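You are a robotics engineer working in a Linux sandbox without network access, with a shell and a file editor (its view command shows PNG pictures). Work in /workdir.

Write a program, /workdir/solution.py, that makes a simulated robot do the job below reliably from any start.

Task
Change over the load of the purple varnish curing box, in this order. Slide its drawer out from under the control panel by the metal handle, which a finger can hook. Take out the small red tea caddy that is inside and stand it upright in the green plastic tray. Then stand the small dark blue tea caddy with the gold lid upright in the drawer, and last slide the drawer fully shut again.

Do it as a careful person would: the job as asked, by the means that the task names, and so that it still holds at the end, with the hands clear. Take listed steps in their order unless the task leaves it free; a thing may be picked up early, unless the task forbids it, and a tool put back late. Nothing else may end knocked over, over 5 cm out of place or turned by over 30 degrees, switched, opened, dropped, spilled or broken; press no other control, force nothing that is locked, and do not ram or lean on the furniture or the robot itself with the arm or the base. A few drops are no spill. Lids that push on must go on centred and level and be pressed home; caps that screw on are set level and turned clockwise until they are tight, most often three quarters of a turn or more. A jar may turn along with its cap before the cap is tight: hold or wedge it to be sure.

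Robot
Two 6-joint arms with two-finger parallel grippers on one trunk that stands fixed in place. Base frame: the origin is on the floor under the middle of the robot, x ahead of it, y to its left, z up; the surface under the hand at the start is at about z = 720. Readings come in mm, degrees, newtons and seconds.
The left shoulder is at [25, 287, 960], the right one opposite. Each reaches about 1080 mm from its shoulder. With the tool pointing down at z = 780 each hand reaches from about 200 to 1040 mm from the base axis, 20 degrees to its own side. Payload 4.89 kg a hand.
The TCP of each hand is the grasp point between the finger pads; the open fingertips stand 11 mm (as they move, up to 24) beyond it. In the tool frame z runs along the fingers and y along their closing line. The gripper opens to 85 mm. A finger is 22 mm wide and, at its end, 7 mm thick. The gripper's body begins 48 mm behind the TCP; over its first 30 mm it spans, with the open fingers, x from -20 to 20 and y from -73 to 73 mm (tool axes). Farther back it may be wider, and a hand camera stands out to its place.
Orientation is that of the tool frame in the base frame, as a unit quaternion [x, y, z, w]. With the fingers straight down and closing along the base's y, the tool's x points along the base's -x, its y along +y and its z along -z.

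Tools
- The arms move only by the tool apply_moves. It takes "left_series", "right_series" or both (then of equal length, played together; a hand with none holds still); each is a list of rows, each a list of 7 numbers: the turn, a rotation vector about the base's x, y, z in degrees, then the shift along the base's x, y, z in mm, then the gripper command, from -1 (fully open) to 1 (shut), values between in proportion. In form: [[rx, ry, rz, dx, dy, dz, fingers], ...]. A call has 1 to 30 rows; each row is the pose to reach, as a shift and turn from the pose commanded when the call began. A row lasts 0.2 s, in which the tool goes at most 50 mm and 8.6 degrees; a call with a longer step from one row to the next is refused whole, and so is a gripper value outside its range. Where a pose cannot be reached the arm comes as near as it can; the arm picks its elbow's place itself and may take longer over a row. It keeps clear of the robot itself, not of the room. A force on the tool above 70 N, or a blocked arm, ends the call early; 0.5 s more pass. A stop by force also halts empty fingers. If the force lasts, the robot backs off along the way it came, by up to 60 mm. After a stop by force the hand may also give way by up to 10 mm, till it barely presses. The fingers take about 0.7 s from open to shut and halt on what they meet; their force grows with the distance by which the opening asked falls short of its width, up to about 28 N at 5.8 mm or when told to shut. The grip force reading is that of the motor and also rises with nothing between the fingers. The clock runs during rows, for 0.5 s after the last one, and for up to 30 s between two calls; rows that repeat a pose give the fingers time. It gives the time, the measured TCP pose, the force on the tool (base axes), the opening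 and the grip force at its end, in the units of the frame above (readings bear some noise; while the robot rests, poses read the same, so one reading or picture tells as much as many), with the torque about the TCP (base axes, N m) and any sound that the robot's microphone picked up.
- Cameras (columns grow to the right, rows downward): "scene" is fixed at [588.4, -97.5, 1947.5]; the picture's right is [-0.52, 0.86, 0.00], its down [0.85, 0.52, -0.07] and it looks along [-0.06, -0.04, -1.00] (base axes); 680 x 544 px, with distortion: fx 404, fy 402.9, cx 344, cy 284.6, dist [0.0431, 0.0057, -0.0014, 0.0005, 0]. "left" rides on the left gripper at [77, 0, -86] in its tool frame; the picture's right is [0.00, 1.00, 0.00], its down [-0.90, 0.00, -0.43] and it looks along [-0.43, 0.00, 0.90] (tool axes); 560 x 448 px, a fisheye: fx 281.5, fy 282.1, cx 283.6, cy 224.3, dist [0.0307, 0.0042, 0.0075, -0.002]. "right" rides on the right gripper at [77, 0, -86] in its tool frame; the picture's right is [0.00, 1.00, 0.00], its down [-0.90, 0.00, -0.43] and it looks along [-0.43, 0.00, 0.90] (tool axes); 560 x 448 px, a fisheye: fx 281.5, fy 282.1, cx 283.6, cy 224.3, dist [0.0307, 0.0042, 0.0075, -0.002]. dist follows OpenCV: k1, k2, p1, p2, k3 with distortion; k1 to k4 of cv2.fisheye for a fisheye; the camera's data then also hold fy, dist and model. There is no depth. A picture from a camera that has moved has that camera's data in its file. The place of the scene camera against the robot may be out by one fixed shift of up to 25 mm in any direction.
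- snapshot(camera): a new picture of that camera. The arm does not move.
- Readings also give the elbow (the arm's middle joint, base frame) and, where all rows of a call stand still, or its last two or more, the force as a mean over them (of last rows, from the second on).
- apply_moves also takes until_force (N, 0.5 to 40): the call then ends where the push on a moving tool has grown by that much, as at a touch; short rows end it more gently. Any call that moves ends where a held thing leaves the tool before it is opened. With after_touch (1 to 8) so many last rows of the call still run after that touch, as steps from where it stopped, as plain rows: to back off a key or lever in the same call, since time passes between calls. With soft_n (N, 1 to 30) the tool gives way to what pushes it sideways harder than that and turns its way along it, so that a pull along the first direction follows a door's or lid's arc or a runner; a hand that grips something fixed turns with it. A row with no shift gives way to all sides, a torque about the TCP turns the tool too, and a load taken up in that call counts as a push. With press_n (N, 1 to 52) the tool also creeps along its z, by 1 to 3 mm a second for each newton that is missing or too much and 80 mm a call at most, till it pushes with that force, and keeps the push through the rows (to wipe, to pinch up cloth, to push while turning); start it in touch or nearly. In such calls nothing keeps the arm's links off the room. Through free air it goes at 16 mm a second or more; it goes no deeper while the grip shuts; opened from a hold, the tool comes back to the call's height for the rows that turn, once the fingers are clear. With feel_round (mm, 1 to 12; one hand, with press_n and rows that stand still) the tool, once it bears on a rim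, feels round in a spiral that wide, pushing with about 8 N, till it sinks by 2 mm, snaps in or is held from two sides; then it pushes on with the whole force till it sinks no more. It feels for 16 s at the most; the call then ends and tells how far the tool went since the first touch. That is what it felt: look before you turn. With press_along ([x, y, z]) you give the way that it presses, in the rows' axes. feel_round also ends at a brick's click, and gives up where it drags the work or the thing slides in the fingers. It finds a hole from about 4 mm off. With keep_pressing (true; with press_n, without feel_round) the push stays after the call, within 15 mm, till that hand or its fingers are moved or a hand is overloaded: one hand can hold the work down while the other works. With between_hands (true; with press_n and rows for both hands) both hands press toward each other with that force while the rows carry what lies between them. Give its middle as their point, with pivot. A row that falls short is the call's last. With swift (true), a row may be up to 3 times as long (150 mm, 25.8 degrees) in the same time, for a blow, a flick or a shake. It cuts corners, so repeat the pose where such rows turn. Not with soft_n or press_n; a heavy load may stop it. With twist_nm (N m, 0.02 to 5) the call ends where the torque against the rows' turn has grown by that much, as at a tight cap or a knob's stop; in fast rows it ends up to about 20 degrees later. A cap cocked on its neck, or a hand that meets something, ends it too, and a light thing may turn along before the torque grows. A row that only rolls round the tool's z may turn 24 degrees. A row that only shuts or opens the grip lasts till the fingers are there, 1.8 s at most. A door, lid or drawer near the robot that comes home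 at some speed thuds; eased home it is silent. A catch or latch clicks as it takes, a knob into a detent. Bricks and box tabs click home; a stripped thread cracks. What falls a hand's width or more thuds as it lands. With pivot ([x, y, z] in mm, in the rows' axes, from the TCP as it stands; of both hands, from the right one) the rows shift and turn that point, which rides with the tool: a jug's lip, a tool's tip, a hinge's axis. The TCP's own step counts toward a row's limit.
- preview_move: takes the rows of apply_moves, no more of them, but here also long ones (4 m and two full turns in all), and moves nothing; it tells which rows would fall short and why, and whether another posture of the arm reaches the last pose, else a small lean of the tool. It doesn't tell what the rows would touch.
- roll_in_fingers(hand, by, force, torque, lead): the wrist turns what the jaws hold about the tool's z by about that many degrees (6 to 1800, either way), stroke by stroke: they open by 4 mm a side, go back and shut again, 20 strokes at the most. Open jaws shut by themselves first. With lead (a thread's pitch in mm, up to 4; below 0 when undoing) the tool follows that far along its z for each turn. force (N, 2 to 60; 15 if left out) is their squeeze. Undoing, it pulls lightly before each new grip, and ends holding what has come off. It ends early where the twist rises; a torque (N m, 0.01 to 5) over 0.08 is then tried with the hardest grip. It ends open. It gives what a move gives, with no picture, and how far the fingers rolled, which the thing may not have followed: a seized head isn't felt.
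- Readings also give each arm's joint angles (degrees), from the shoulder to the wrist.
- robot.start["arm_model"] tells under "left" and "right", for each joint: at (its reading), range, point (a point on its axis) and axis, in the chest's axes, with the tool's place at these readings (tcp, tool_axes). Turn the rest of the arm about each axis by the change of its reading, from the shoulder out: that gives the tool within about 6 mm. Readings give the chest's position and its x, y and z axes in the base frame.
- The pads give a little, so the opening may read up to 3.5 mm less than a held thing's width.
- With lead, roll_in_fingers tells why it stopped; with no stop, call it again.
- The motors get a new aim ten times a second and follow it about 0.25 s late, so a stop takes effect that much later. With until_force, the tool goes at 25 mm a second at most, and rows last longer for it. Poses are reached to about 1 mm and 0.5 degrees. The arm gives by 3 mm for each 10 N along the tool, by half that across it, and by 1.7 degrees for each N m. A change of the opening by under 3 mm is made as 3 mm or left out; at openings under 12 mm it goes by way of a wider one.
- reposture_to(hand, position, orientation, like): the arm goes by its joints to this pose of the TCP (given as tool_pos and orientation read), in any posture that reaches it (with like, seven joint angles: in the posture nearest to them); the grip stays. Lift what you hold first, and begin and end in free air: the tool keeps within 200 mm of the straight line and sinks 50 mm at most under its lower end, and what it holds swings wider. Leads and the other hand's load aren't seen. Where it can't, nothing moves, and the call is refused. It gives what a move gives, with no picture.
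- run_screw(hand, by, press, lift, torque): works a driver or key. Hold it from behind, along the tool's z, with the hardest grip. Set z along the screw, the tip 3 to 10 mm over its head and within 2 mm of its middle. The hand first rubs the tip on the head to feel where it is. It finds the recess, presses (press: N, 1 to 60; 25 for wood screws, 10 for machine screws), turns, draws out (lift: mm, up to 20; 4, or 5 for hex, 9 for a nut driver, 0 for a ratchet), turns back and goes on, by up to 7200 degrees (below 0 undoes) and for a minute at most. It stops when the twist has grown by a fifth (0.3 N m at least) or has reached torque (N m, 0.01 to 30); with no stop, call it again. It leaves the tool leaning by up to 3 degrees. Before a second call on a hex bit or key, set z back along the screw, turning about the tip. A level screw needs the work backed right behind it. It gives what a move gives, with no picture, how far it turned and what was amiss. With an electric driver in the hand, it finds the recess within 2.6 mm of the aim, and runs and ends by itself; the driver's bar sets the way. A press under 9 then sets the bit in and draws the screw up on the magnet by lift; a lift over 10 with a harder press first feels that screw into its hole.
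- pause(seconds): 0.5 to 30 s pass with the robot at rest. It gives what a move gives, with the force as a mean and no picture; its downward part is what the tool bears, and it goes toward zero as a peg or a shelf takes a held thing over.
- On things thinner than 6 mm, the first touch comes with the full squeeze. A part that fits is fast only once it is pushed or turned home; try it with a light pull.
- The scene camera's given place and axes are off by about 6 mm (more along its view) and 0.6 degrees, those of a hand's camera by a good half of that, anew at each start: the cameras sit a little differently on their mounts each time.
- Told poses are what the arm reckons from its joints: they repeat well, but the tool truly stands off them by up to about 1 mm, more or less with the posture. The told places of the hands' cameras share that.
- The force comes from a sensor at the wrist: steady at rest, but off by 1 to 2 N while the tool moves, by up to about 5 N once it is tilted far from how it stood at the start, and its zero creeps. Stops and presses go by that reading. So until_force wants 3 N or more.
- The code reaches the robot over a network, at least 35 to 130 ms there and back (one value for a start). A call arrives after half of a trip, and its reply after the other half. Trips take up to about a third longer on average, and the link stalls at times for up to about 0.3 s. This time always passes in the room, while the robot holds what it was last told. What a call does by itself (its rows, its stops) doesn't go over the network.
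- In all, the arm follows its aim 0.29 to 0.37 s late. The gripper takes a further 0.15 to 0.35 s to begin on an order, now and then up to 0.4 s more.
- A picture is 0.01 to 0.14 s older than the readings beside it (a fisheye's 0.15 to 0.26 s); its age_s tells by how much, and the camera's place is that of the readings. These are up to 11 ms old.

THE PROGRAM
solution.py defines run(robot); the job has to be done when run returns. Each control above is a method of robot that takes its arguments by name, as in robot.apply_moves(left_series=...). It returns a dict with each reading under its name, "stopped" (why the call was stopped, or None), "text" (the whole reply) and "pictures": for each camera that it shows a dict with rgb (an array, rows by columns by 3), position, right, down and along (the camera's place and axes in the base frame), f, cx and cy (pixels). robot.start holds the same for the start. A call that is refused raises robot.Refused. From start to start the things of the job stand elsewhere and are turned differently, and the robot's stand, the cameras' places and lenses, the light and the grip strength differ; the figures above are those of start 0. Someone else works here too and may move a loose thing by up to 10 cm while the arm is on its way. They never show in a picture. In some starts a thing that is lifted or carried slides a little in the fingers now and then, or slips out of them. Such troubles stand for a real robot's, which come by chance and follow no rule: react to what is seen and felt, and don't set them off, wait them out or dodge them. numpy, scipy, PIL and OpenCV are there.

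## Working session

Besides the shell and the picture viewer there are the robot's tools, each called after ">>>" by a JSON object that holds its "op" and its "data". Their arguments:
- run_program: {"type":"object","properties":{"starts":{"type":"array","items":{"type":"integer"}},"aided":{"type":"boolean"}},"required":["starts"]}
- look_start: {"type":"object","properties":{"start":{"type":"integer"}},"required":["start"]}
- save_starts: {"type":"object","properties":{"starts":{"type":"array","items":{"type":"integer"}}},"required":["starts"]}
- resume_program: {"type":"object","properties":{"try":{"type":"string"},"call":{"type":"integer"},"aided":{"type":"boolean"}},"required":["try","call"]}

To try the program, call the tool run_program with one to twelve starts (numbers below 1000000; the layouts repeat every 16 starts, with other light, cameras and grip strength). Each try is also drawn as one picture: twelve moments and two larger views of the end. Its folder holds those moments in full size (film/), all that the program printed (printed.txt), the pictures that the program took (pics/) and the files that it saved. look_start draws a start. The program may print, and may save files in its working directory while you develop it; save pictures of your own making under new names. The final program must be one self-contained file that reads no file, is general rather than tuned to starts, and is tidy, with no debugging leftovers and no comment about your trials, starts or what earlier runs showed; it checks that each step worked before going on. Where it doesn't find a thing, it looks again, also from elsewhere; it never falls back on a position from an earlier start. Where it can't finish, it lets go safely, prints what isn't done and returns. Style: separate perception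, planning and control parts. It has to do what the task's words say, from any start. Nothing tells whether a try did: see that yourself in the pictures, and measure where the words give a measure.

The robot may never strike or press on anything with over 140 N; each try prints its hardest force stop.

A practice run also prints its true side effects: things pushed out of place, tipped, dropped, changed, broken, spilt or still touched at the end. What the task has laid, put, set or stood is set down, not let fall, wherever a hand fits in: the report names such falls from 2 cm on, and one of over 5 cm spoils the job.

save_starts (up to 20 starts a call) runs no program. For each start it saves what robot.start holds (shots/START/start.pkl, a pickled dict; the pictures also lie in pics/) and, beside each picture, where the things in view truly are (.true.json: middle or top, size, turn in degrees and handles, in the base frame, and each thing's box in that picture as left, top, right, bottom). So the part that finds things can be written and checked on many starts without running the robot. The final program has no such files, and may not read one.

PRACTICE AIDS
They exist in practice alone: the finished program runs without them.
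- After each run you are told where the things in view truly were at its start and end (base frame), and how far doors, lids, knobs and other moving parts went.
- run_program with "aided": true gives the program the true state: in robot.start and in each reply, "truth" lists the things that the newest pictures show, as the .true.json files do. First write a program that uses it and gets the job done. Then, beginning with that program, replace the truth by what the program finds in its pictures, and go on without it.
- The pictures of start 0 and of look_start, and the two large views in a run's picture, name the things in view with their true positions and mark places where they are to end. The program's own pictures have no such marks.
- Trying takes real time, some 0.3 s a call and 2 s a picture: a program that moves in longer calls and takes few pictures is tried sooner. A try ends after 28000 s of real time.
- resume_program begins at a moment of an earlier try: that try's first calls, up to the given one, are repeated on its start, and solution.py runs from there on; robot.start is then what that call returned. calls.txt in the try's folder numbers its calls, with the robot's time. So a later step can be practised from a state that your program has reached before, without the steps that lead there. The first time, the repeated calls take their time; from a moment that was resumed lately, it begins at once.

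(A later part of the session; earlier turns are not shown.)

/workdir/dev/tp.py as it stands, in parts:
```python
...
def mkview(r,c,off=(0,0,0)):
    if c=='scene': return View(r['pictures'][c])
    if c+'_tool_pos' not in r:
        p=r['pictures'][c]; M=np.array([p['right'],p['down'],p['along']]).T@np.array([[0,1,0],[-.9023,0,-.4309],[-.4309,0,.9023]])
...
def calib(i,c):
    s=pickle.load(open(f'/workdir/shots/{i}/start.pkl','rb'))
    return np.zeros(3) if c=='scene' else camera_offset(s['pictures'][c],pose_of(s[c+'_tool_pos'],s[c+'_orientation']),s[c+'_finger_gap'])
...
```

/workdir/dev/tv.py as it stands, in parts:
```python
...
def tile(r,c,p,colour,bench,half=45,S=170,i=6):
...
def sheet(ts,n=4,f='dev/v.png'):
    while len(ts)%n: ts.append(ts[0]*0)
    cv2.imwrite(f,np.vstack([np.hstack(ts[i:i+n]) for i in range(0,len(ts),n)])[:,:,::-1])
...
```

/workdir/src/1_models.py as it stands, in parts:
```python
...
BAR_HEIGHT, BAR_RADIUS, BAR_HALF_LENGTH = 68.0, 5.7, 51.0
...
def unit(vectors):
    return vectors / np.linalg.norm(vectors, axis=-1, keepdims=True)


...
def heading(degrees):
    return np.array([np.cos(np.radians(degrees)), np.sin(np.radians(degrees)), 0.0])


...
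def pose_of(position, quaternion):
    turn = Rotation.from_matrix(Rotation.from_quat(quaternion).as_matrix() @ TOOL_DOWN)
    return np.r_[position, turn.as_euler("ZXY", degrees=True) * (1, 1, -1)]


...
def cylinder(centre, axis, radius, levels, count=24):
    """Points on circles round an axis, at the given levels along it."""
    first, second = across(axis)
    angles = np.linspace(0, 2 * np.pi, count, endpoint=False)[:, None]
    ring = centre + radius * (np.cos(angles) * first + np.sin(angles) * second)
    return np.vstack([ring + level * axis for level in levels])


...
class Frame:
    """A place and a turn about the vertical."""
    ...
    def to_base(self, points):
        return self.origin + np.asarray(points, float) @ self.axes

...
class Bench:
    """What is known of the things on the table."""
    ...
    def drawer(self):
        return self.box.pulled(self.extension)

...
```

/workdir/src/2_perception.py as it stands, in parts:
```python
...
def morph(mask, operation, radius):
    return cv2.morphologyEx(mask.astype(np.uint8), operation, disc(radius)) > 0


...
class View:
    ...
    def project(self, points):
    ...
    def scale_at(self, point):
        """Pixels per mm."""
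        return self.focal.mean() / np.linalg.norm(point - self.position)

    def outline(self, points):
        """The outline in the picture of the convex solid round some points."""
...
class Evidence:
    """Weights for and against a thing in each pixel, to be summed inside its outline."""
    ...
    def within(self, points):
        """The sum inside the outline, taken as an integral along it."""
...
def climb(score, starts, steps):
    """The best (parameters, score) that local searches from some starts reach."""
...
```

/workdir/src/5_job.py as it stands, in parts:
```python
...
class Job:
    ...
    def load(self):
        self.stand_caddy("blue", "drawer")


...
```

```bash
cd /workdir && cat dev/tp.py dev/tv.py; ls runs/007_start14
```

```text
import sys,time,pickle,json
exec(open('/workdir/src/1_models.py').read()+open('/workdir/src/2_perception.py').read())
np.set_printoptions(precision=1,suppress=True,linewidth=200)
def mkview(r,c,off=(0,0,0)):
    if c=='scene': return View(r['pictures'][c])
    if c+'_tool_pos' not in r:
        p=r['pictures'][c]; M=np.array([p['right'],p['down'],p['along']]).T@np.array([[0,1,0],[-.9023,0,-.4309],[-.4309,0,.9023]])
        return View(p,pose_of(p['position']-M@np.array([77,0,-86.]),Rotation.from_matrix(M).as_quat()),85,off)
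    return View(r['pictures'][c],pose_of(r[c+'_tool_pos'],r[c+'_orientation']),r[c+'_finger_gap'],off)
def calib(i,c):
    s=pickle.load(open(f'/workdir/shots/{i}/start.pkl','rb'))
    return np.zeros(3) if c=='scene' else camera_offset(s['pictures'][c],pose_of(s[c+'_tool_pos'],s[c+'_orientation']),s[c+'_finger_gap'])
def tr(i):
    T=[]
    for c in ['scene','left','right']: T+=json.load(open(f'/workdir/shots/{i}/pics/000_{c}.true.json'))['things']
    h=[t for t in T if t['name']=='varnish curing box drawer'][0]['handles'][0]
    tray=[t for t in T if t['name']=='pass tray'][0]
    blue=[t for t in T if t['name']=='small tea caddy' and t['centre'][2]<750][0]['centre']
    return np.array(h),tray,np.array(blue)
if __name__=='__main__':
  for i in [int(a) for a in sys.argv[1:]] or range(16):
    s=pickle.load(open(f'/workdir/shots/{i}/start.pkl','rb')); h,tray,blue=tr(i)
    for c in ['scene','left','right']:
        t0=time.time(); v=mkview(s,c,calib(i,c)); b=find_box(v); t1=time.time(); t=find_tray(v); t2=time.time(); cs=find_caddies(v,'blue',Bench()); t3=time.time()
        print(i,c[:2],'box',b and ((b.origin-h)[:2],round(b.yaw,1)),'tray',t and ((t[0].origin-tray['top'])[:2],round((t[0].yaw-tray['yaw']+90)%180-90,1),round(t[1],2)),'blue',[((k.centre-blue),k.axis[2],round(k.fit,2),bool(k.colour_seen)) for k in cs],'%.1f %.1f %.1f'%(t1-t0,t2-t1,t3-t2))
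exec(open('/workdir/dev/tp.py').read().split("if __name__")[0])
def tile(r,c,p,colour,bench,half=45,S=170,i=6):
    v=mkview(r,c,calib(i,c)); rgb=r['pictures'][c]['rgb']
    u=v.project(np.array([p],float))[0]; h=half*v.scale_at(np.array(p,float)); k=S/(2*h)
    M=np.array([[k,0,S/2-k*u[0]],[0,k,S/2-k*u[1]]])
    a=cv2.warpAffine(rgb,M,(S,S),flags=cv2.INTER_CUBIC)
    m=np.zeros_like(rgb)+60
    for n,col in [('print',(150,150,100)),('purple',(120,0,160)),('green',(0,160,0)),('gold',(255,200,0)),('blue',(0,0,255)),('red',(255,0,0))]:
        if n in v.masks: m[v.masks[n]]=col
    m[v.blind]//=2
    b=cv2.warpAffine(m,M,(S,S),flags=cv2.INTER_NEAREST)
    for kk in find_caddies(v,colour,bench):
        if np.linalg.norm(kk.centre-p)<60:
            for pts in (kk.points(),kk.points(start=27)):
                o=v.outline(pts)*k+M[:,2]
                cv2.polylines(b,[o.round().astype(np.int32)],True,(255,255,255))
            cv2.putText(a,'%.2f %d %d'%(kk.fit,kk.axis[2],kk.colour_seen),(2,14),0,.45,(255,0,0))
            cv2.putText(a,str((kk.centre-p)[:2]),(2,S-4),0,.45,(255,0,0))
    return np.hstack([a,b])
def sheet(ts,n=4,f='dev/v.png'):
    while len(ts)%n: ts.append(ts[0]*0)
    cv2.imwrite(f,np.vstack([np.hstack(ts[i:i+n]) for i in range(0,len(ts),n)])[:,:,::-1])
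if __name__=='__main__':
    ts=[]
    for i in [1,2,3,9,10,13,14,15]:
        s=pickle.load(open(f'/workdir/shots/{i}/start.pkl','rb')); h,tray,blue=tr(i)
        ts+=[tile(s,'scene',blue,'blue',Bench(),60,i=i),tile(s,'right',blue,'blue',Bench(),60,i=i)]
    L=lambda f: pickle.load(open('/workdir/runs/'+f+'.pkl','rb'))
    for n in 'ab': ts.append(tile(L(f'004_start6/{n}_right'),'right',[803,-496,738],'blue',Bench()))
    for n in 'def': ts.append(tile(L(f'004_start6/{n}_right'),'right',[613,-446,744],'blue',Bench()))
    ts.append(tile(L(f'004_start6/d_scene'),'scene',[613,-446,744],'blue',Bench()))
    B=Bench(Frame(np.array([939.,50,720]),0),200.)
    for n in 'lm': ts.append(tile(L(f'003_start6/{n}_left'),'left',[933,-22,770],'red',B))
    sheet(ts)
calls.txt
film
film.png
pics
printed.txt
solution.py
v003_scene.pkl
v006_left.pkl
v008_left.pkl
v027_left.pkl
v029_left.pkl
v032_left.pkl
v039_left.pkl
v041_left.pkl
v046_left.pkl
v048_scene.pkl
v050_right.pkl
v053_left.pkl
v055_left.pkl
v058_right.pkl
v060_right.pkl
v062_right.pkl
v065_right.pkl
v068_left.pkl
v070_left.pkl
v073_right.pkl
v077_left.pkl
v081_right.pkl
v083_right.pkl
v085_right.pkl
v087_right.pkl
v091_left.pkl
v093_left.pkl
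v095_left.pkl
v097_left.pkl
v099_left.pkl
v102_left.pkl
```

```bash
cd /workdir && cat > dev/t14.py <<'E'
exec(open('/workdir/dev/tv.py').read().split("if __name__")[0])
L=lambda f: pickle.load(open('/workdir/runs/'+f+'.pkl','rb'))
ts=[]
for n in ['048_scene','050_right','058_right','060_right','081_right','083_right','068_left','070_left']:
    c=n[4:]; r=L('007_start14/v'+n)
    ts.append(tile(r,c,[1008,-504,738],'blue',Bench(),i=14,S=200))
    if c!='scene': print(n,pose_of(r[c+'_tool_pos'],r[c+'_orientation']))
sheet(ts,3)
E
python3 dev/t14.py; sed -n 30,60p runs/007_start0/printed.txt | cut -c1-250;  sed -n 62,100p runs/007_start7/printed.txt | cut -c1-300
```

```text
  #24 t49.9 l n3 [-0.3 -0.1  0.2  0.   0.1 -0.1 -1. ] uf -> [658.7  52.5 868.3 -89.4  45.2   0.3] F [-0.9, -1.0, 0.0] gap 85.1  []
  #25 snap left [([986.0, -52.0, 770.0], 0), ([948.0, -352.0, 738.0], 0)] [([328.0, 11.0, 724.0], -86.0)] [([[789.0, 50.0, 788.0]], 200.0)]
    find_bar Frame(origin=array([787.2,  54.2, 720. ]), yaw=np.float64(0.29035813166097024))
Done: opening the drawer.
  #26 t55.0 l n21 [-30.   38.4  19.8 253.8  49.3  85.   -1. ] uf -> [912.7 102.2 952.2 -60.2  -0.3  20.2] F [-0.4, -0.1, -0.1] gap 85.1  []
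  #27 snap left [([986.0, -52.0, 770.0], 0), ([948.0, -352.0, 738.0], 0)] [([328.0, 11.0, 724.0], -86.0)] [([[789.0, 50.0, 788.0]], 200.0)]
    find_caddies [(array([986. , -51.9, 770. ]), array([0., 0., 1.]), 0.93, 1)]
    find_caddies [(array([986. , -51.9, 770. ]), array([0., 0., 1.]), 0.93, 1)]
    PLAN Move(side='left', pick=array([980.5, -46.5, 780.5, -44.7,   0. ,  36. ]), opening=np.float64(57.0), goal='tray', height=18.0, place=array([313.3, -19.6, 752.5, -89.7,   0. ,  36. ]), release=np.float64(80.0)) room [2.4]
Setback: there is no clear way for the left arm.
  #28 t61.3 l n15 [   7.3    7.1   30.  -266.4  228.9   48.9   -1. ] uf -> [ 646.4  331.3 1001.8  -30.3    0.    10.2] F [-0.5, -0.1, -0.4] gap 85.1  []
  #29 t65.1 l n15 [   2.7   10.    30.2 -266.4  228.7   48.2   -1. ] uf -> [ 380.1  559.4 1050.1    0.    -0.3   -0.2] F [-0.2, -0.4, 0.0] gap 85.1  []
  #30 t69.0 r n16 [  0.1  -9.9   0.  275.4 253.9 -39.6  -1. ] uf -> [ 655.7 -306.  1010.6    0.1   -0.     9.9] F [-0.8, 0.8, -0.6] gap 85.1  []
  #31 t72.9 r n16 [  0.  -10.1  -0.1 275.2 254.1 -39.3  -1. ] uf -> [930.2 -51.7 971.5   0.1   0.1  20. ] F [-1.0, 2.5, -1.7] gap 85.1  []
  #32 snap right [([986.0, -52.0, 770.0], 0), ([948.0, -352.0, 738.0], 0)] [([328.0, 11.0, 724.0], -86.0)] [([[789.0, 50.0, 788.0]], 200.0)]
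    find_caddies [(array([984. , -52.4, 770. ]), array([0., 0., 1.]), 0.94, 1)]
    find_caddies [(array([984. , -52.4, 770. ]), array([0., 0., 1.]), 0.94, 1)]
    PLAN Move(side='left', pick=array([978.5, -47.1, 780.5, 135.3,   0. , -36. ]), opening=np.float64(57.0), goal='tray', height=18.0, place=array([310.7,  28.3, 752.5,  90.3,   0. , -36. ]), release=np.float64(80.0)) room [1.8]
  #33 t80.7 r n16 [  -0.1   10.    -0.1 -275.1 -254.2   39.2   -1. ] uf -> [ 655.8 -306.2 1010.6    0.1    0.2   10.1] F [-0.6, 1.7, -0.9] gap 85.1  []
  #34 t84.6 r n16 [  -0.2   10.1   -0.1 -275.8 -253.8   39.4   -1. ] uf -> [ 379.8 -559.6 1050.    -0.    -0.1    0.1] F [0.3, 0.4, -0.2] gap 85.1  []
Setback: there is no clear way for the left arm.
  #35 t88.8 r n16 [  0.1  -9.9   0.  274.6 253.6 -39.4  -1. ] uf -> [ 654.3 -306.2 1010.7   -0.4   -0.1    9.8] F [-0.3, 1.3, -0.8] gap 85.1  []
  #36 t92.8 r n16 [  0.1 -10.2   0.4 274.6 253.8 -39.4  -1. ] uf -> [928.8 -52.  970.7   0.1  -0.2  20. ] F [-1.2, 2.5, -1.9] gap 85.1  []
  #37 snap right [([986.0, -52.0, 770.0], 0), ([948.0, -352.0, 738.0], 0)] [([328.0, 11.0, 724.0], -86.0)] [([[789.0, 50.0, 788.0]], 200.0)]
    find_caddies [(array([983.4, -52. , 770. ]), array([0., 0., 1.]), 0.93, 1)]
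    find_caddies [(array([983.4, -52. , 770. ]), array([0., 0., 1.]), 0.93, 1)]
    PLAN Move(side='left', pick=array([978. , -46.6, 780.5, 135.3,   0. , -36. ]), opening=np.float64(57.0), goal='tray', height=18.0, place=array([310.7,  28.3, 752.5,  90.3,   0. , -36. ]), release=np.float64(80.0)) room [2.3]
  #38 t101.2 r n16 [   0.1   10.    -0.1 -274.4 -254.    39.6   -1. ] uf -> [ 654.3 -306.2 1011.     0.1    0.2   10.2] F [0.0, 1.4, -0.4] gap 85.1  []
  #39 t105.1 r n16 [  -0.2   10.2   -0.1 -274.3 -253.8   39.    -1. ] uf -> [ 379.8 -560.  1049.8   -0.    -0.2   -0. ] F [0.4, 0.4, 0.0] gap 85.1  []
  #40 t109.7 l n19 [ -10.4   15.8   67.   298.9 -303.   -75.    -1. ] uf -> [679.1 256.  974.5  67.5  -0.  -18.2] F [-0.7, 0.3, 0.2] gap 85.1  []
  #41 t114.2 l n19 [ -18.6   -3.7   67.2  298.9 -302.6  -74.5   -1. ] uf -> [977.5 -46.  900.3 135.3   0.1 -35.9] F [-0.6, -0.2, 0.1] gap 85.1  []
  #45 snap scene [([310.0, -64.0, 742.0], 0), ([614.0, -530.0, 738.0], 0)] [([308.0, -71.0, 724.0], -83.0)] [([[689.0, 0.0, 788.0]], 200.0)]
    find_caddies [(array([ 616.7, -524. ,  738. ]), array([0., 0., 1.]), 0.9, 0), (array([436.3, 693.6, 744. ]), array([-0.,  1.,  0.]), 0.64, 1), (array([571.9, 533.1, 738. ]), array([0., 0., 1.]), 0.53, 0)]
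  #46 t108.1 r n10 [   0.   -20.     0.   181.2   36.1 -111.3   -1. ] uf -> [ 561.9 -523.7  939.6   -0.    -0.1   19.7] F [-0.1, 0.5, 0.5] gap 85.2  []
  #47 snap right [([310.0, -64.0, 742.0], 0), ([614.0, -530.0, 738.0], 0)] [([308.0, -71.0, 724.0], -83.0)] [([[689.0, 0.0, 788.0]], 200.0)]
    find_caddies [(array([ 612.3, -529.9,  738. ]), array([0., 0., 1.]), 0.89, 1)]
    PLAN Move(side='right', pick=array([ 612.3, -529.9,  751. ,   -1. ,    0. ,    0. ]), opening=np.float64(80.0), goal='drawer', height=18.0, place=array([839.5,   5.6, 783. ,  -1. ,   0. ,   0. ]), release=np.float64(80.0)) room [54.]
  #48 t111.0 r n7 [  0.3  19.7  -1.   50.4  -6.2 -39.6  -1. ] uf -> [ 612.1 -530.2  899.9   -1.     0.2    0.5] F [0.6, 0.5, -0.1] gap 85.2  []
  #49 snap right [([310.0, -64.0, 742.0], 0), ([614.0, -530.0, 738.0], 0)] [([308.0, -71.0, 724.0], -83.0)] [([[689.0, 0.0, 788.0]], 200.0)]
    find_caddies [(array([ 612.9, -529.9,  738. ]), array([0., 0., 1.]), 0.91, 0)]
    PLAN Move(side='right', pick=array([ 612.9, -529.9,  751. ,   -1. ,    0. ,    0. ]), opening=np.float64(80.0), goal='drawer', height=18.0, place=array([839.5,   5.6, 783. ,  -1. ,   0. ,   0. ]), release=np.float64(80.0)) room [54.]
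  #50 t113.2 r n3 [-0.2  0.5 -0.   0.8  0.3  0.1 -0.9] uf -> [ 612.5 -529.2  899.8   -1.    -0.1   -0.1] F [-0.4, -0.2, 0.6] gap 80.5  []
  #51 t120.0 r n30 [   0.     0.     0.     0.4   -0.7 -148.8   -0.9] uf6.0 -> [ 613.  -530.2  751.4   -1.    -0.1   -0.1] F [0.0, -0.4, 0.4] gap 80.5  []
  #52 t122.6 r n3 [0. 0. 0. 0. 0. 0. 1.] uf -> [ 613.  -530.2  751.7   -1.    -0.1   -0.1] F [-0.3, -0.1, 0.1] gap 46.5  []
  #53 t124.8 r n10 [  0.    0.    0.    0.    0.  148.3   1. ] uf -> [ 613.1 -530.1  859.4   -1.    -0.1   -0.2] F [0.1, 0.0, -0.5] gap 0.0 stopped in row 7 (right hand): the held thing left the tool; the commanded pose is now the measured one []
Setback: the right arm was stopped in row 7 (right hand): the held thing left the tool; the commanded pose is now the measured one.
  #54 t127.0 r n7 [ -0.1 -20.2   1.  -55.    0.   85.9  -1. ] uf -> [ 558.1 -530.   945.2   -0.1    0.    20. ] F [0.9, 0.7, -0.4] gap 85.2  []
  #55 snap right [([310.0, -64.0, 742.0], 0), ([616.0, -525.0, 738.0], 0)] [([308.0, -71.0, 724.0], -83.0)] [([[689.0, 0.0, 788.0]], 200.0)]
    find_caddies [(array([ 613.9, -524.2,  738. ]), array([0., 0., 1.]), 0.89, 1)]
    find_caddies [(array([ 613.9, -524.2,  738. ]), array([0., 0., 1.]), 0.89, 1)]
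    PLAN Move(side='right', pick=array([ 613.9, -524.2,  751. ,   29. ,    0. ,    0. ]), opening=np.float64(80.0), goal='drawer', height=18.0, place=array([839.5,   5.6, 783. ,  29. ,   0. ,   0. ]), release=np.float64(80.0)) room [54.]
  #56 t131.0 r n12 [ -5.1  19.6  28.8  55.8   5.8 -45.2  -1. ] uf -> [ 613.8 -524.2  900.3   29.    -0.1    0.1] F [0.1, 0.5, -0.3] gap 85.2  []
  #57 snap right [([310.0, -64.0, 742.0], 0), ([616.0, -525.0, 738.0], 0)] [([308.0, -71.0, 724.0], -83.0)] [([[689.0, 0.0, 788.0]], 200.0)]
    find_caddies [(array([ 615. , -525.1,  738. ]), array([0., 0., 1.]), 0.92, 0)]
    PLAN Move(side='right', pick=array([ 615. , -525.1,  751. ,   29. ,    0. ,    0. ]), opening=np.float64(80.0), goal='drawer', height=18.0, place=array([839.5,   5.6, 783. ,  29. ,   0. ,   0. ]), release=np.float64(80.0)) room [54.]
  #58 t133.6 r n3 [ 0.1  0.1 -0.   1.2 -0.9 -0.3 -0.9] uf -> [ 615.  -524.7  899.3   28.9    0.3   -0.2] F [0.3, 0.0, 0.2] gap 80.5  []
  #59 t140.3 r n30 [   0.     0.     0.    -0.    -0.4 -148.3   -0.9] uf6.0 -> [ 614.8 -525.3  751.4   28.9    0.3   -0.2] F [0.3, 0.3, 0.3] gap 80.5  []
  #60 t142.4 r n3 [0. 0. 0. 0. 0. 0. 1.] uf -> [ 614.8 -525.3  751.6   28.9    0.3   -0.2] F [0.2, 0.4, 0.4] gap 46.8  []
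  #61 t145.2 r n10 [  0.    0.    0.    0.    0.  148.4   1. ] uf -> [ 615.1 -525.4  899.8   28.9    0.3   -0.2] F [0.2, 0.3, -0.9] gap 46.8  []
  #62 t149.6 r n18 [ -0.1  -0.1   0.1 112.2 265.5   0.1   1. ] uf -> [ 727.3 -259.6  899.4   28.9    0.3   -0.2] F [0.1, 0.2, -0.1] gap 46.8  []
  #63 t153.9 r n18 [ -0.2  -0.3   0.1 112.2 265.2   0.6   1. ] uf -> [838.9   5.1 900.5  29.   -0.1   0.1] F [0.5, 0.2, -0.7] gap 46.8  []
  #64 t158.6 r n20 [  0.    0.    0.    0.6   0.5 -97.5   1. ] uf5.0 -> [839.8   6.1 802.4  29.   -0.1   0.2] F [0.9, 0.5, -0.1] gap 46.8  []
  #65 t161.9 r n14 [  0.    0.    0.   -0.3  -0.5 -27.4   1. ] uf5.0 -> [839.6   5.  783.8  29.   -0.1   0.1] F [0.5, 0.3, 0.4] gap 46.8 stopped in row 13 (right hand): the force on the tool changed by as much as was asked; the commanded pose now lies on the row's line, as far along as  []
  #66 t163.8 r n3 [ 0.   0.   0.   0.   0.   0.  -0.9] uf -> [839.5   5.1 783.8  29.   -0.1   0.1] F [0.3, 0.5, 0.3] gap 80.5  []
  #67 t166.0 r n7 [  0.    0.    0.    0.    0.  116.2  -0.9] uf -> [839.7   5.4 899.9  29.   -0.1   0.1] F [0.9, 0.0, -0.3] gap 80.5  []
  #68 snap right [([310.0, -64.0, 742.0], 0), ([841.0, 6.0, 770.0], 0)] [([308.0, -71.0, 724.0], -83.0)] [([[689.0, 0.0, 788.0]], 200.0)]
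    find_caddies [(array([839.1,   5.7, 770. ]), array([0., 0., 1.]), 0.94, 0)]
Done: standing the blue caddy in the drawer.
  #69 t170.5 r n15 [   0.     0.1  -14.5 -229.9 -282.7   75.1   -0.9] uf -> [ 610.6 -278.   975.4   14.9   -0.1    0.2] F [0.6, 0.5, -0.5] gap 80.5  []
  #70 t174.3 r n15 [   0.1    0.2  -14.9 -230.6 -282.    74.6   -0.9] uf -> [ 379.2 -559.2 1048.9   -0.3   -0.1    0. ] F [0.4, 0.6, -0.1] gap 80.5  []Traceback (most recent call last):
  File "/workdir/dev/t14.py", line 1, in <module>
    exec(open('/workdir/dev/tv.py').read().split("if __name__")[0])
    ~~~~^^^^^^^^^^^^^^^^^^^^^^^^^^^^^^^^^^^^^^^^^^^^^^^^^^^^^^^^^^^
  File "<string>", line 1
    exec(open('/workdir/dev/tp.py').read().split("
                                                 ^
SyntaxError: unterminated string literal (detected at line 1)
```

View /workdir/dev/v.png

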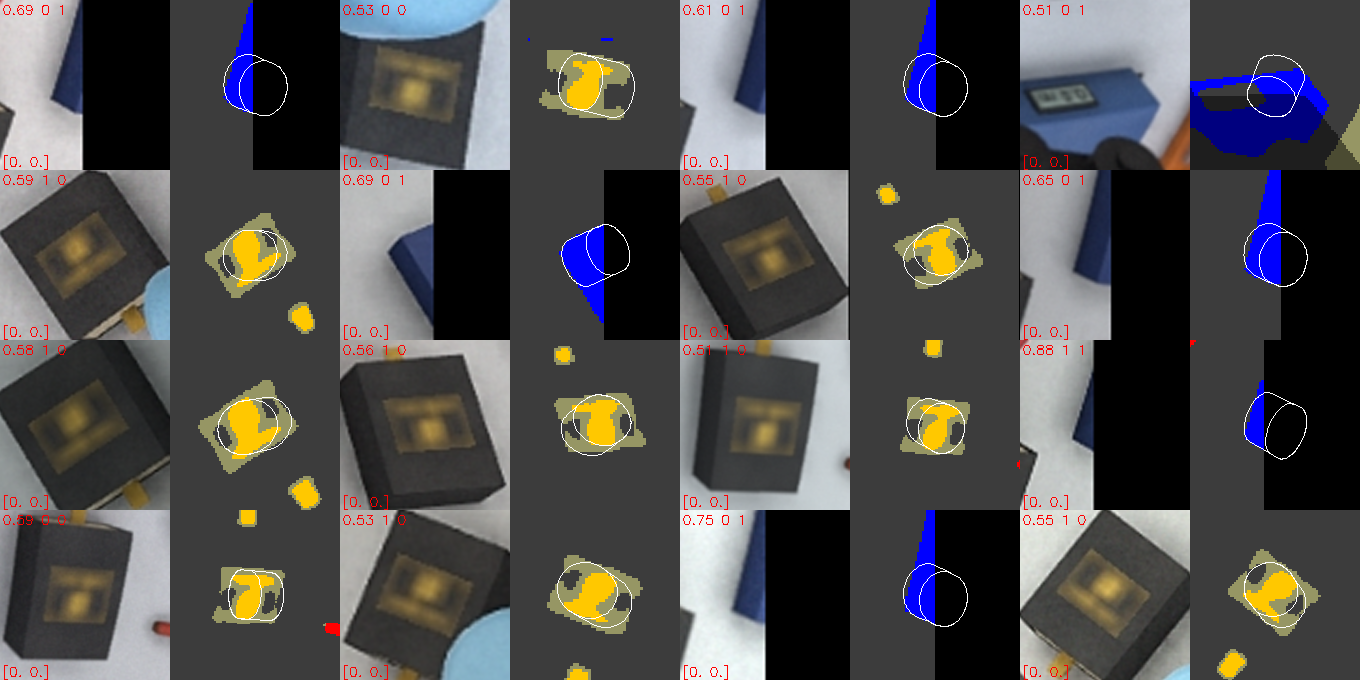

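```bash
cd /workdir && cat > dev/t14.py <<'E'
exec(open('/workdir/dev/tv.py').read().rsplit("if __name__",1)[0])
L=lambda f: pickle.load(open('/workdir/runs/'+f+'.pkl','rb'))
ts=[]
for n in ['048_scene','050_right','058_right','060_right','081_right','083_right','068_left','070_left']:
    c=n[4:]; r=L('007_start14/v'+n)
    ts.append(tile(r,c,[1008,-504,738],'blue',Bench(),i=14,S=200))
    if c!='scene': print(n,pose_of(r[c+'_tool_pos'],r[c+'_orientation']))
sheet(ts,3)
E
python3 dev/t14.py
```

```text
050_right [ 968.5 -491.9  939.1   -0.2    0.    19.6]
058_right [ 672.  -399.3 1040.6    0.1   -0.1   19.7]
060_right [ 799.2 -527.9 1040.8   89.9    0.2   20. ]
081_right [ 671.6 -700.3 1040.9    0.     0.1   19.8]
083_right [ 800.4 -571.6 1040.8  -89.9   -0.2   20. ]
068_left [ 800.3  127.6 1040.7  -89.7    0.    19.8]
070_left [981.9 282.  939.3 -30.1  -0.   19.8]
```

View /workdir/dev/v.png

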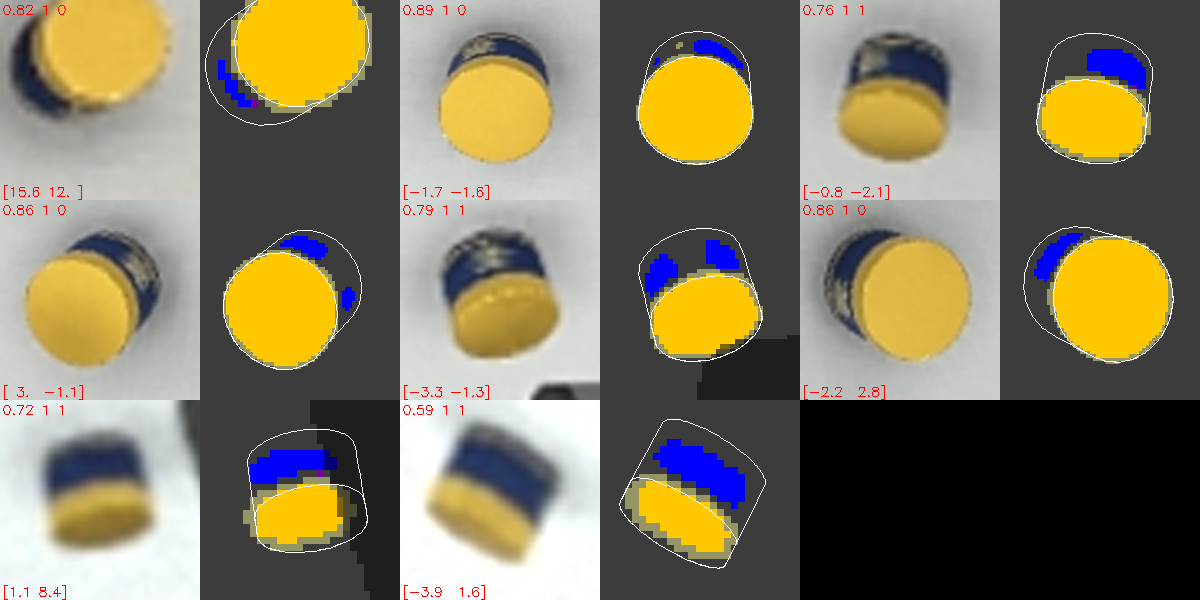

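```bash
cd /workdir; cat dev/t5.py; cat dev/tplan.py | head -30; for d in runs/007*; do echo $d; grep -m2 "snap left" $d/printed.txt | cut -c1-200; grep -A1 "Done: opening" -A3 $d/printed.txt | grep snap | cut -c1-200; done
```

```text
exec(open('/workdir/dev/tplan.py').read().split("if __name__=='__main__':\n  rng")[0])
for i in (1,8,7):
 s=pickle.load(open(f'/workdir/shots/{i}/start.pkl','rb')); B,blue=bench_of(i); B.extension=200.; P=Planner(s,B); print(B.box.origin)
 for u in (78,90,120,160,200):
  row=[]; t0=time.time()
  for v in (-82,-45,0,45,82):
    B.caddies={'red':Caddy(B.drawer.to_base((u,v,50)),UP)}
    try:
        m=P.move('red','tray',PARKING,[])
        row.append('%s %4d %3d o%d r%2d %s'%(m.side[0],m.pick[3],m.pick[5],m.opening,P.room(m.side,m.pick[None],hand_points(m.opening),'red')[0],m.goal[:2]))
    except Setback: row.append(' '*21)
  print('%3d'%u,' | '.join(row),'%.1fs'%((time.time()-t0)/5))
exec(open('/workdir/dev/tp.py').read().split("if __name__")[0]); exec(open('/workdir/src/3_planning.py').read())
def bench_of(i):
    h,tray,blue=tr(i)
    return Bench(Frame(np.r_[h[:2],720.],0.),0.,Frame(np.r_[tray['top'][:2],720.],tray['yaw'])),blue
if __name__=='__main__':
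  rng=np.random.default_rng(0)
  for i in [int(a) for a in sys.argv[1:]] or range(16):
    s=pickle.load(open(f'/workdir/shots/{i}/start.pkl','rb')); B,blue=bench_of(i); B.bare_spots=find_bare_spots(mkview(s,'scene'))
    P=Planner(s,B); t0=time.time(); side,hold=P.handle_hold(); t1=time.time()
    print(i,B.box.origin[:2],side,hold,'%.1fs'%(t1-t0),len(P.route(side,PARKING[side],bar_look(B.drawer,hold),85)))
    B.extension=197.; now=dict(PARKING); now[side]=bar_look(B.drawer,hold)
    t0=time.time(); lk=P.looks(B.bins()['drawer'].middle,now,300); print('   look',lk,'%.1fs'%(time.time()-t0))
    for u,v in [(81,rng.uniform(-75,75)),(194,rng.uniform(-75,75))]:
        B.caddies={'red':Caddy(B.drawer.to_base((u,v,50)),UP)}
        t0=time.time(); m=P.move('red','tray',now,[]); t1=time.time()
        print('   red',u,round(v),m.side,m.pick,m.opening,m.goal,m.place,m.release,P.room(m.side,np.array([m.pick,m.place]),hand_points(m.opening),'red'),'%.1fs'%(t1-t0),len(P.route(m.side,now[m.side],hover(m.pick),80)),len(P.route(m.side,hover(m.pick),hover(m.place),47,'red')))
    B.caddies={'blue':Caddy(blue,UP)}
    t0=time.time(); m=P.move('blue','drawer',PARKING,[]); t1=time.time()
    print('   blue',m.side,m.pick,m.opening,m.goal,m.place,m.release,P.room(m.side,np.array([m.pick,m.place]),hand_points(m.opening),'blue'),'%.1fs'%(t1-t0),len(P.route(m.side,PARKING[m.side],hover(m.pick),80)),len(P.route(m.side,hover(m.pick),hover(m.place),47,'blue')))
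runs/007_start0
  #6 snap left [([1186.0, -52.0, 770.0], 0), ([948.0, -352.0, 738.0], 0)] [([328.0, 11.0, 724.0], -86.0)] [([[989.0, 50.0, 788.0]], 0.0)]
  #25 snap left [([986.0, -52.0, 770.0], 0), ([948.0, -352.0, 738.0], 0)] [([328.0, 11.0, 724.0], -86.0)] [([[789.0, 50.0, 788.0]], 200.0)]
  #27 snap left [([986.0, -52.0, 770.0], 0), ([948.0, -352.0, 738.0], 0)] [([328.0, 11.0, 724.0], -86.0)] [([[789.0, 50.0, 788.0]], 200.0)]
runs/007_start1
  #6 snap left [([1190.0, 86.0, 770.0], 0), ([657.0, -482.0, 738.0], 0)] [([390.0, 49.0, 724.0], 70.0)] [([[989.0, 50.0, 788.0]], 0.0)]
  #8 snap left [([1190.0, 86.0, 770.0], 0), ([657.0, -482.0, 738.0], 0)] [([390.0, 49.0, 724.0], 70.0)] [([[989.0, 50.0, 788.0]], 0.0)]
  #29 snap left [([990.0, 86.0, 770.0], 0), ([657.0, -482.0, 738.0], 0)] [([390.0, 49.0, 724.0], 70.0)] [([[789.0, 50.0, 788.0]], 200.0)]
runs/007_start11
  #6 snap left [([1184.0, 145.0, 770.0], 0), ([834.0, -495.0, 738.0], 0)] [([501.0, 56.0, 724.0], -86.0)] [([[989.0, 50.0, 788.0]], 0.0)]
  #8 snap left [([1184.0, 145.0, 770.0], 0), ([834.0, -495.0, 738.0], 0)] [([501.0, 56.0, 724.0], -86.0)] [([[989.0, 50.0, 788.0]], 0.0)]
  #29 snap left [([984.0, 145.0, 770.0], 0), ([834.0, -495.0, 738.0], 0)] [([501.0, 56.0, 724.0], -86.0)] [([[789.0, 50.0, 788.0]], 200.0)]
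runs/007_start14
  #6 snap left [([1154.0, 56.0, 770.0], 0), ([1008.0, -504.0, 738.0], 0)] [([410.0, 106.0, 724.0], -157.0)] [([[939.0, 50.0, 788.0]], 0.0)]
  #8 snap left [([1154.0, 56.0, 770.0], 0), ([1008.0, -504.0, 738.0], 0)] [([410.0, 106.0, 724.0], -157.0)] [([[939.0, 50.0, 788.0]], 0.0)]
  #29 snap left [([954.0, 56.0, 770.0], 0), ([1008.0, -504.0, 738.0], 0)] [([410.0, 106.0, 724.0], -157.0)] [([[739.0, 50.0, 788.0]], 200.0)]
runs/007_start3
  #6 snap left [([1020.0, -43.0, 770.0], 0), ([727.0, -352.0, 738.0], 0)] [([303.0, -77.0, 724.0], 92.0)] [([[939.0, 0.0, 788.0]], 0.0)]
  #25 snap left [([820.0, -43.0, 770.0], 0), ([727.0, -352.0, 738.0], 0)] [([303.0, -77.0, 724.0], 92.0)] [([[739.0, 0.0, 788.0]], 200.0)]
  #27 snap left [([820.0, -43.0, 770.0], 0), ([727.0, -352.0, 738.0], 0)] [([303.0, -77.0, 724.0], 92.0)] [([[739.0, 0.0, 788.0]], 200.0)]
runs/007_start7
  #6 snap left [([1059.0, -52.0, 770.0], 0), ([614.0, -530.0, 738.0], 0)] [([308.0, -71.0, 724.0], -83.0)] [([[889.0, 0.0, 788.0]], 0.0)]
  #8 snap left [([1059.0, -52.0, 770.0], 0), ([614.0, -530.0, 738.0], 0)] [([308.0, -71.0, 724.0], -83.0)] [([[889.0, 0.0, 788.0]], 0.0)]
  #29 snap left [([859.0, -52.0, 770.0], 0), ([614.0, -530.0, 738.0], 0)] [([308.0, -71.0, 724.0], -83.0)] [([[689.0, 0.0, 788.0]], 200.0)]
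```

```bash
cd /workdir && cat dev/tb2.py | head -40; python3 - <<'E'
import pickle,cv2,numpy as np
ims=[]
for f in ['007_start14/v008_left','007_start14/v027_left']:
    r=pickle.load(open('runs/'+f+'.pkl','rb')); ims.append(cv2.resize(r['pictures']['left']['rgb'],None,fx=1.5,fy=1.5,interpolation=cv2.INTER_CUBIC))
cv2.imwrite('dev/v.png',np.hstack(ims)[:,:,::-1])
E
```

```text
exec(open('/workdir/dev/tp.py').read().split("if __name__")[0])
L=lambda f: pickle.load(open('/workdir/runs/'+f+'.pkl','rb'))
ts=[]
for f in ['002_start6/a_left','002_start6/c_left','003_start6/h_left','003_start6/i_left','002_start6/d_right','002_start6/e_right','003_start6/l_left','003_start6/m_left','003_start6/l_right']:
    c=f.split('_')[-1]; r=L(f); v=mkview(r,c,calib(6,c)); H=np.array([939.,50,788])
    if f[11] in 'lm': H[0]-=200
    u=v.project(H[None])[0]; S=520; k=S/(150*v.scale_at(H))
    M=np.array([[k,0,S/2-k*u[0]],[0,k,S/2-k*u[1]]])
    a=cv2.warpAffine(r['pictures'][c]['rgb'],M,(S,S),flags=cv2.INTER_CUBIC)
    a=np.clip(a*1.6,0,255).astype(np.uint8)
    o=v.outline(cylinder(H,heading(90),BAR_RADIUS,(-51,51)))*k+M[:,2]
    cv2.polylines(a,[o.round().astype(np.int32)],True,(255,255,0))
    o=v.outline(H-(0,0,68)+corners(((36,-158,17),(36,158,113))))*k+M[:,2]
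    cv2.polylines(a,[o.round().astype(np.int32)],True,(255,0,0))
    ts.append(a)
cv2.imwrite('dev/v.png',np.vstack([np.hstack(ts[i:i+3]) for i in (0,3,6)])[:,:,::-1])
```

View /workdir/dev/v.png

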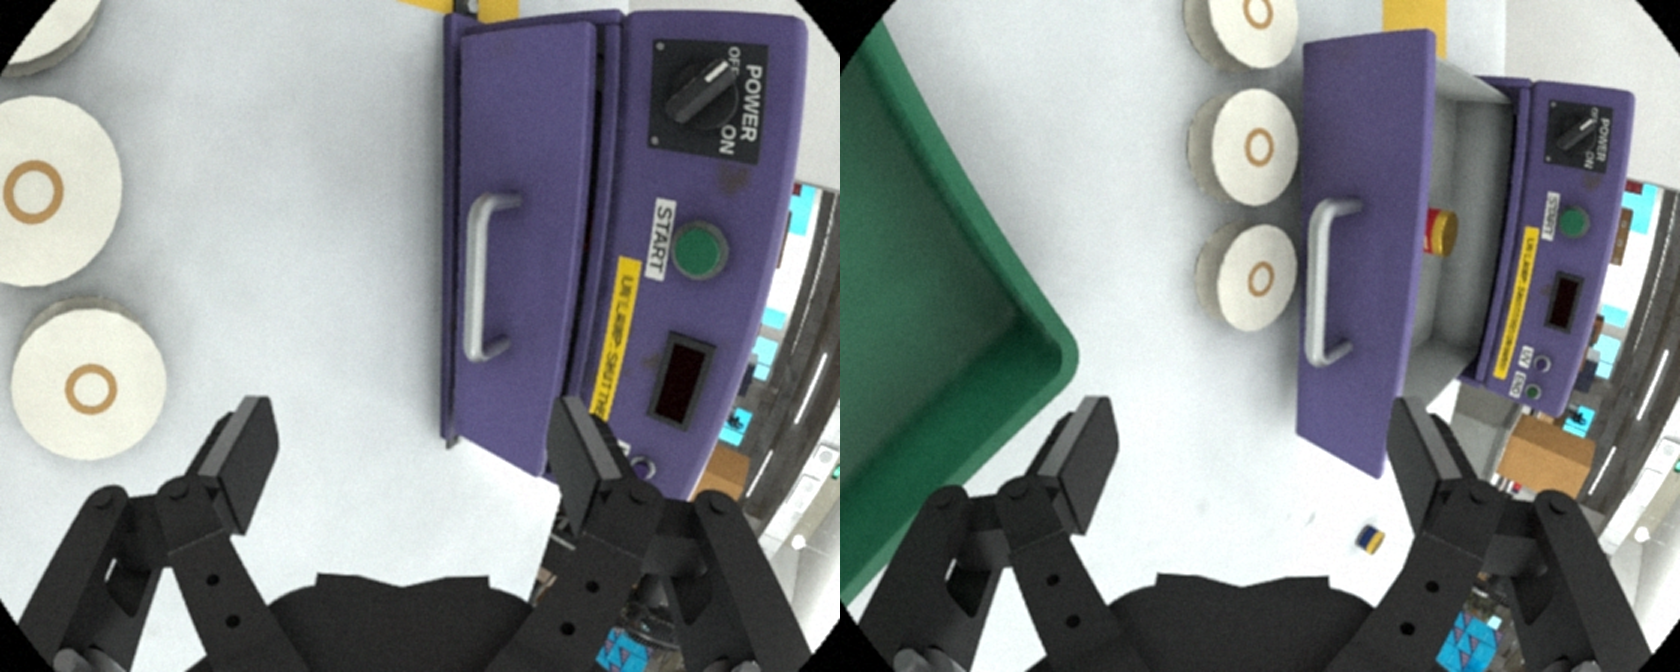

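```bash
cd /workdir && cat > dev/tb3.py <<'E'
exec(open('/workdir/dev/tp.py').read().split("if __name__")[0])
import glob,re
def barviews():
    for d in sorted(glob.glob('/workdir/runs/00[67]_start*')):
        i=int(d.split('start')[1]); lines=open(d+'/printed.txt').read().split('\n'); off=calib(i,'left')
        for a,b in zip(lines,lines[1:]):
            if 'find_bar' in b and 'snap' in a:
                n=int(a.split()[0][1:]); r=pickle.load(open(d+'/v%03d_left.pkl'%n,'rb'))
                H=np.array([t for t in r['truth'] if t['name']=='varnish curing box drawer'][0]['handles'][0])
                yield i,n,r,mkview(r,'left',off),H
if __name__=='__main__':
    ts=[]
    for i,n,r,v,H in barviews():
        if len(ts)>=8 or n in (6,) or n>40: continue
        u=v.project(H[None])[0]; S=400; k=S/(150*v.scale_at(H))
        M=np.array([[k,0,S/2-k*u[0]],[0,k,S/2-k*u[1]]])
        a=cv2.warpAffine(r['pictures']['left']['rgb'],M,(S,S),flags=cv2.INTER_CUBIC)
        for pts in [cylinder(H,heading(90),BAR_RADIUS,(-51,51))]+[cylinder(H+(0,y,0),heading(0),5.7,(0,36)) for y in (-48,48)]:
            o=v.outline(pts)*k+M[:,2]
            cv2.polylines(a,[o.round().astype(np.int32)],True,(255,255,0))
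        ts.append(a)
    cv2.imwrite('dev/v.png',np.vstack([np.hstack(ts[i:i+4]) for i in (0,4)])[:,:,::-1])
E
python3 dev/tb3.py
```

```text
(no output)
```

View /workdir/dev/v.png

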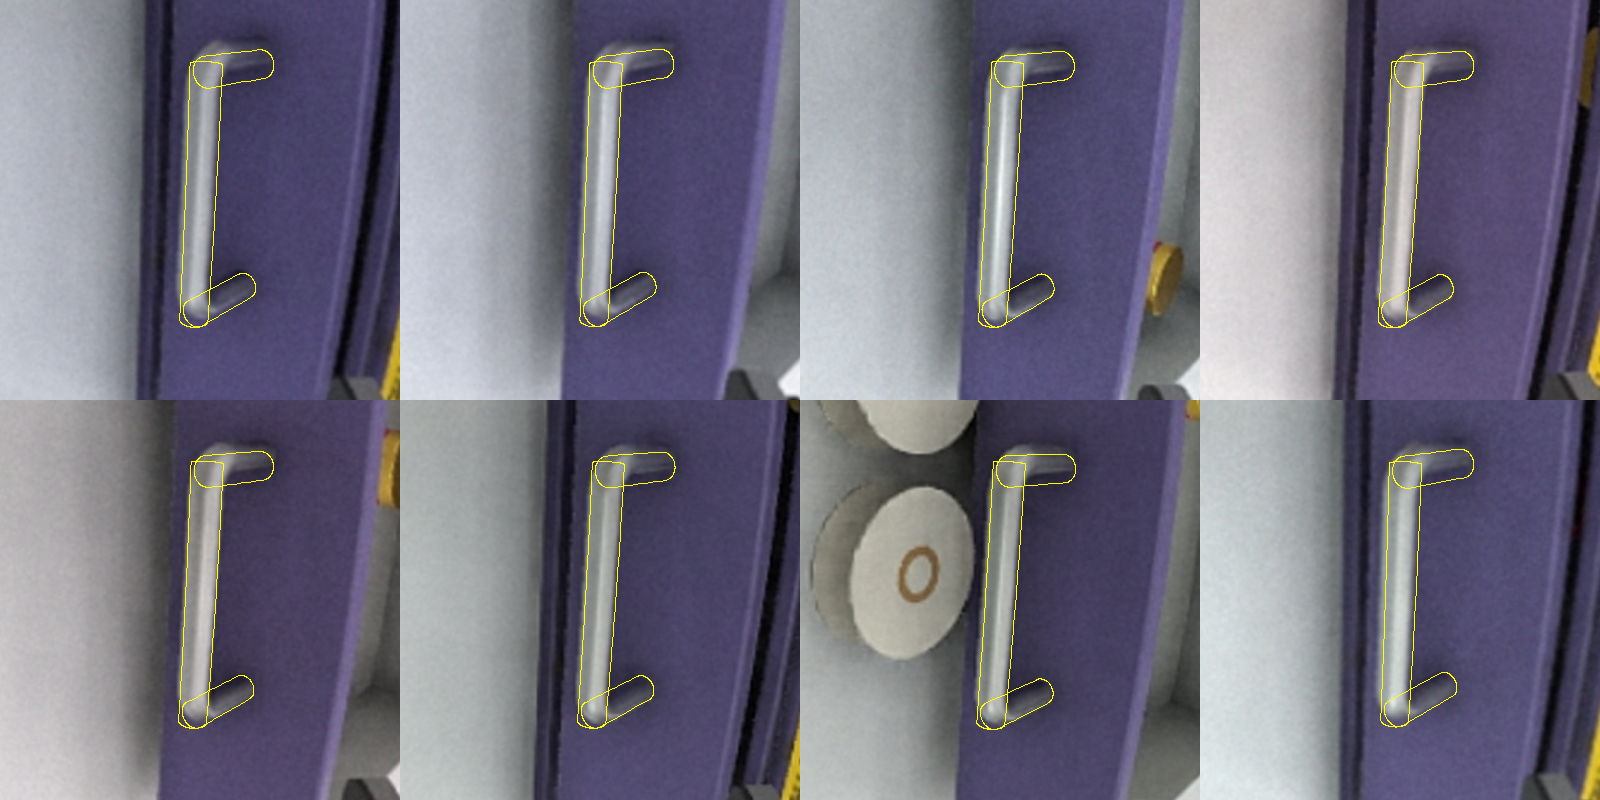

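```bash
cd /workdir && cat > dev/tb4.py <<'E'
exec(open('/workdir/dev/tb3.py').read().rsplit("if __name__",1)[0])
V=list(barviews())
def fit(view,drawer,nodes):
    purple = morph(view.masks["purple"], cv2.MORPH_OPEN, 1)
    z = drawer.origin[2] + BAR_HEIGHT
    width = 2 * BAR_RADIUS * view.scale_at(np.r_[drawer.origin[:2], z])
    holes = morph(purple, cv2.MORPH_CLOSE, 2 * width) & ~purple & ~view.masks["gold"]
    ev=Evidence(view,np.where(holes,1.,-1.))
    N=np.array([(u,v,BAR_HEIGHT) for u,v in nodes],float)
    parts=[cylinder(a,unit(b-a),BAR_RADIUS,(0,np.linalg.norm(b-a)),12) for a,b in zip(N,N[1:])]
    F=lambda p: Frame(np.r_[p,720.],drawer.yaw)
    best,sc=climb(lambda p: sum(ev.within(F(p).to_base(q)) for q in parts),[drawer.origin[:2]+(2,5)],(4,6))
    area=sum(cv2.contourArea(view.outline(F(best).to_base(q)).astype(np.float32)) for q in parts)
    return best,sc/area
for name,nodes in [('bar',[(0,-51),(0,51)]),('c3',[(12,-51),(0,-40),(0,40),(12,51)]),('c3b',[(10,-50),(0,-42),(0,42),(10,50)]),('c5',[(32,-50),(10,-50),(0,-41),(0,41),(10,50),(32,50)]),('c5b',[(32,-51),(10,-51),(0,-42),(0,42),(10,51),(32,51)]),('U',[(32,-50),(0,-50),(0,50),(32,50)])]:
    E=[]
    for i,n,r,v,H in V:
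        b,s=fit(v,Frame(np.r_[H[:2],720.],0.),nodes); E.append(np.r_[b-H[:2],s])
    E=np.array(E); print(name,E.mean(0).round(2).tolist(),E.std(0).round(2).tolist(),E.min(0).round(2).tolist(),E.max(0).round(2).tolist())
E
python3 dev/tb4.py
```

```text
bar [-1.58, 4.51, 0.93] [0.9, 0.79, 0.01] [-3.49, 2.92, 0.91] [-0.07, 6.15, 0.97]
c3 [-2.47, 2.53, 0.95] [0.81, 0.74, 0.02] [-4.23, 1.11, 0.91] [-1.13, 3.93, 0.99]
c3b [-2.26, 2.6, 0.97] [0.75, 0.68, 0.01] [-3.86, 1.45, 0.96] [-0.98, 3.95, 1.0]
c5 [-2.6, 2.02, 0.72] [0.78, 0.76, 0.08] [-4.3, 0.8, 0.63] [-1.23, 3.84, 0.88]
c5b [-2.39, 1.84, 0.71] [0.79, 0.58, 0.08] [-4.02, 0.27, 0.62] [-1.05, 3.23, 0.87]
U [-1.61, 2.18, 0.64] [0.93, 0.78, 0.09] [-3.56, 0.85, 0.55] [-0.12, 3.66, 0.81]
```

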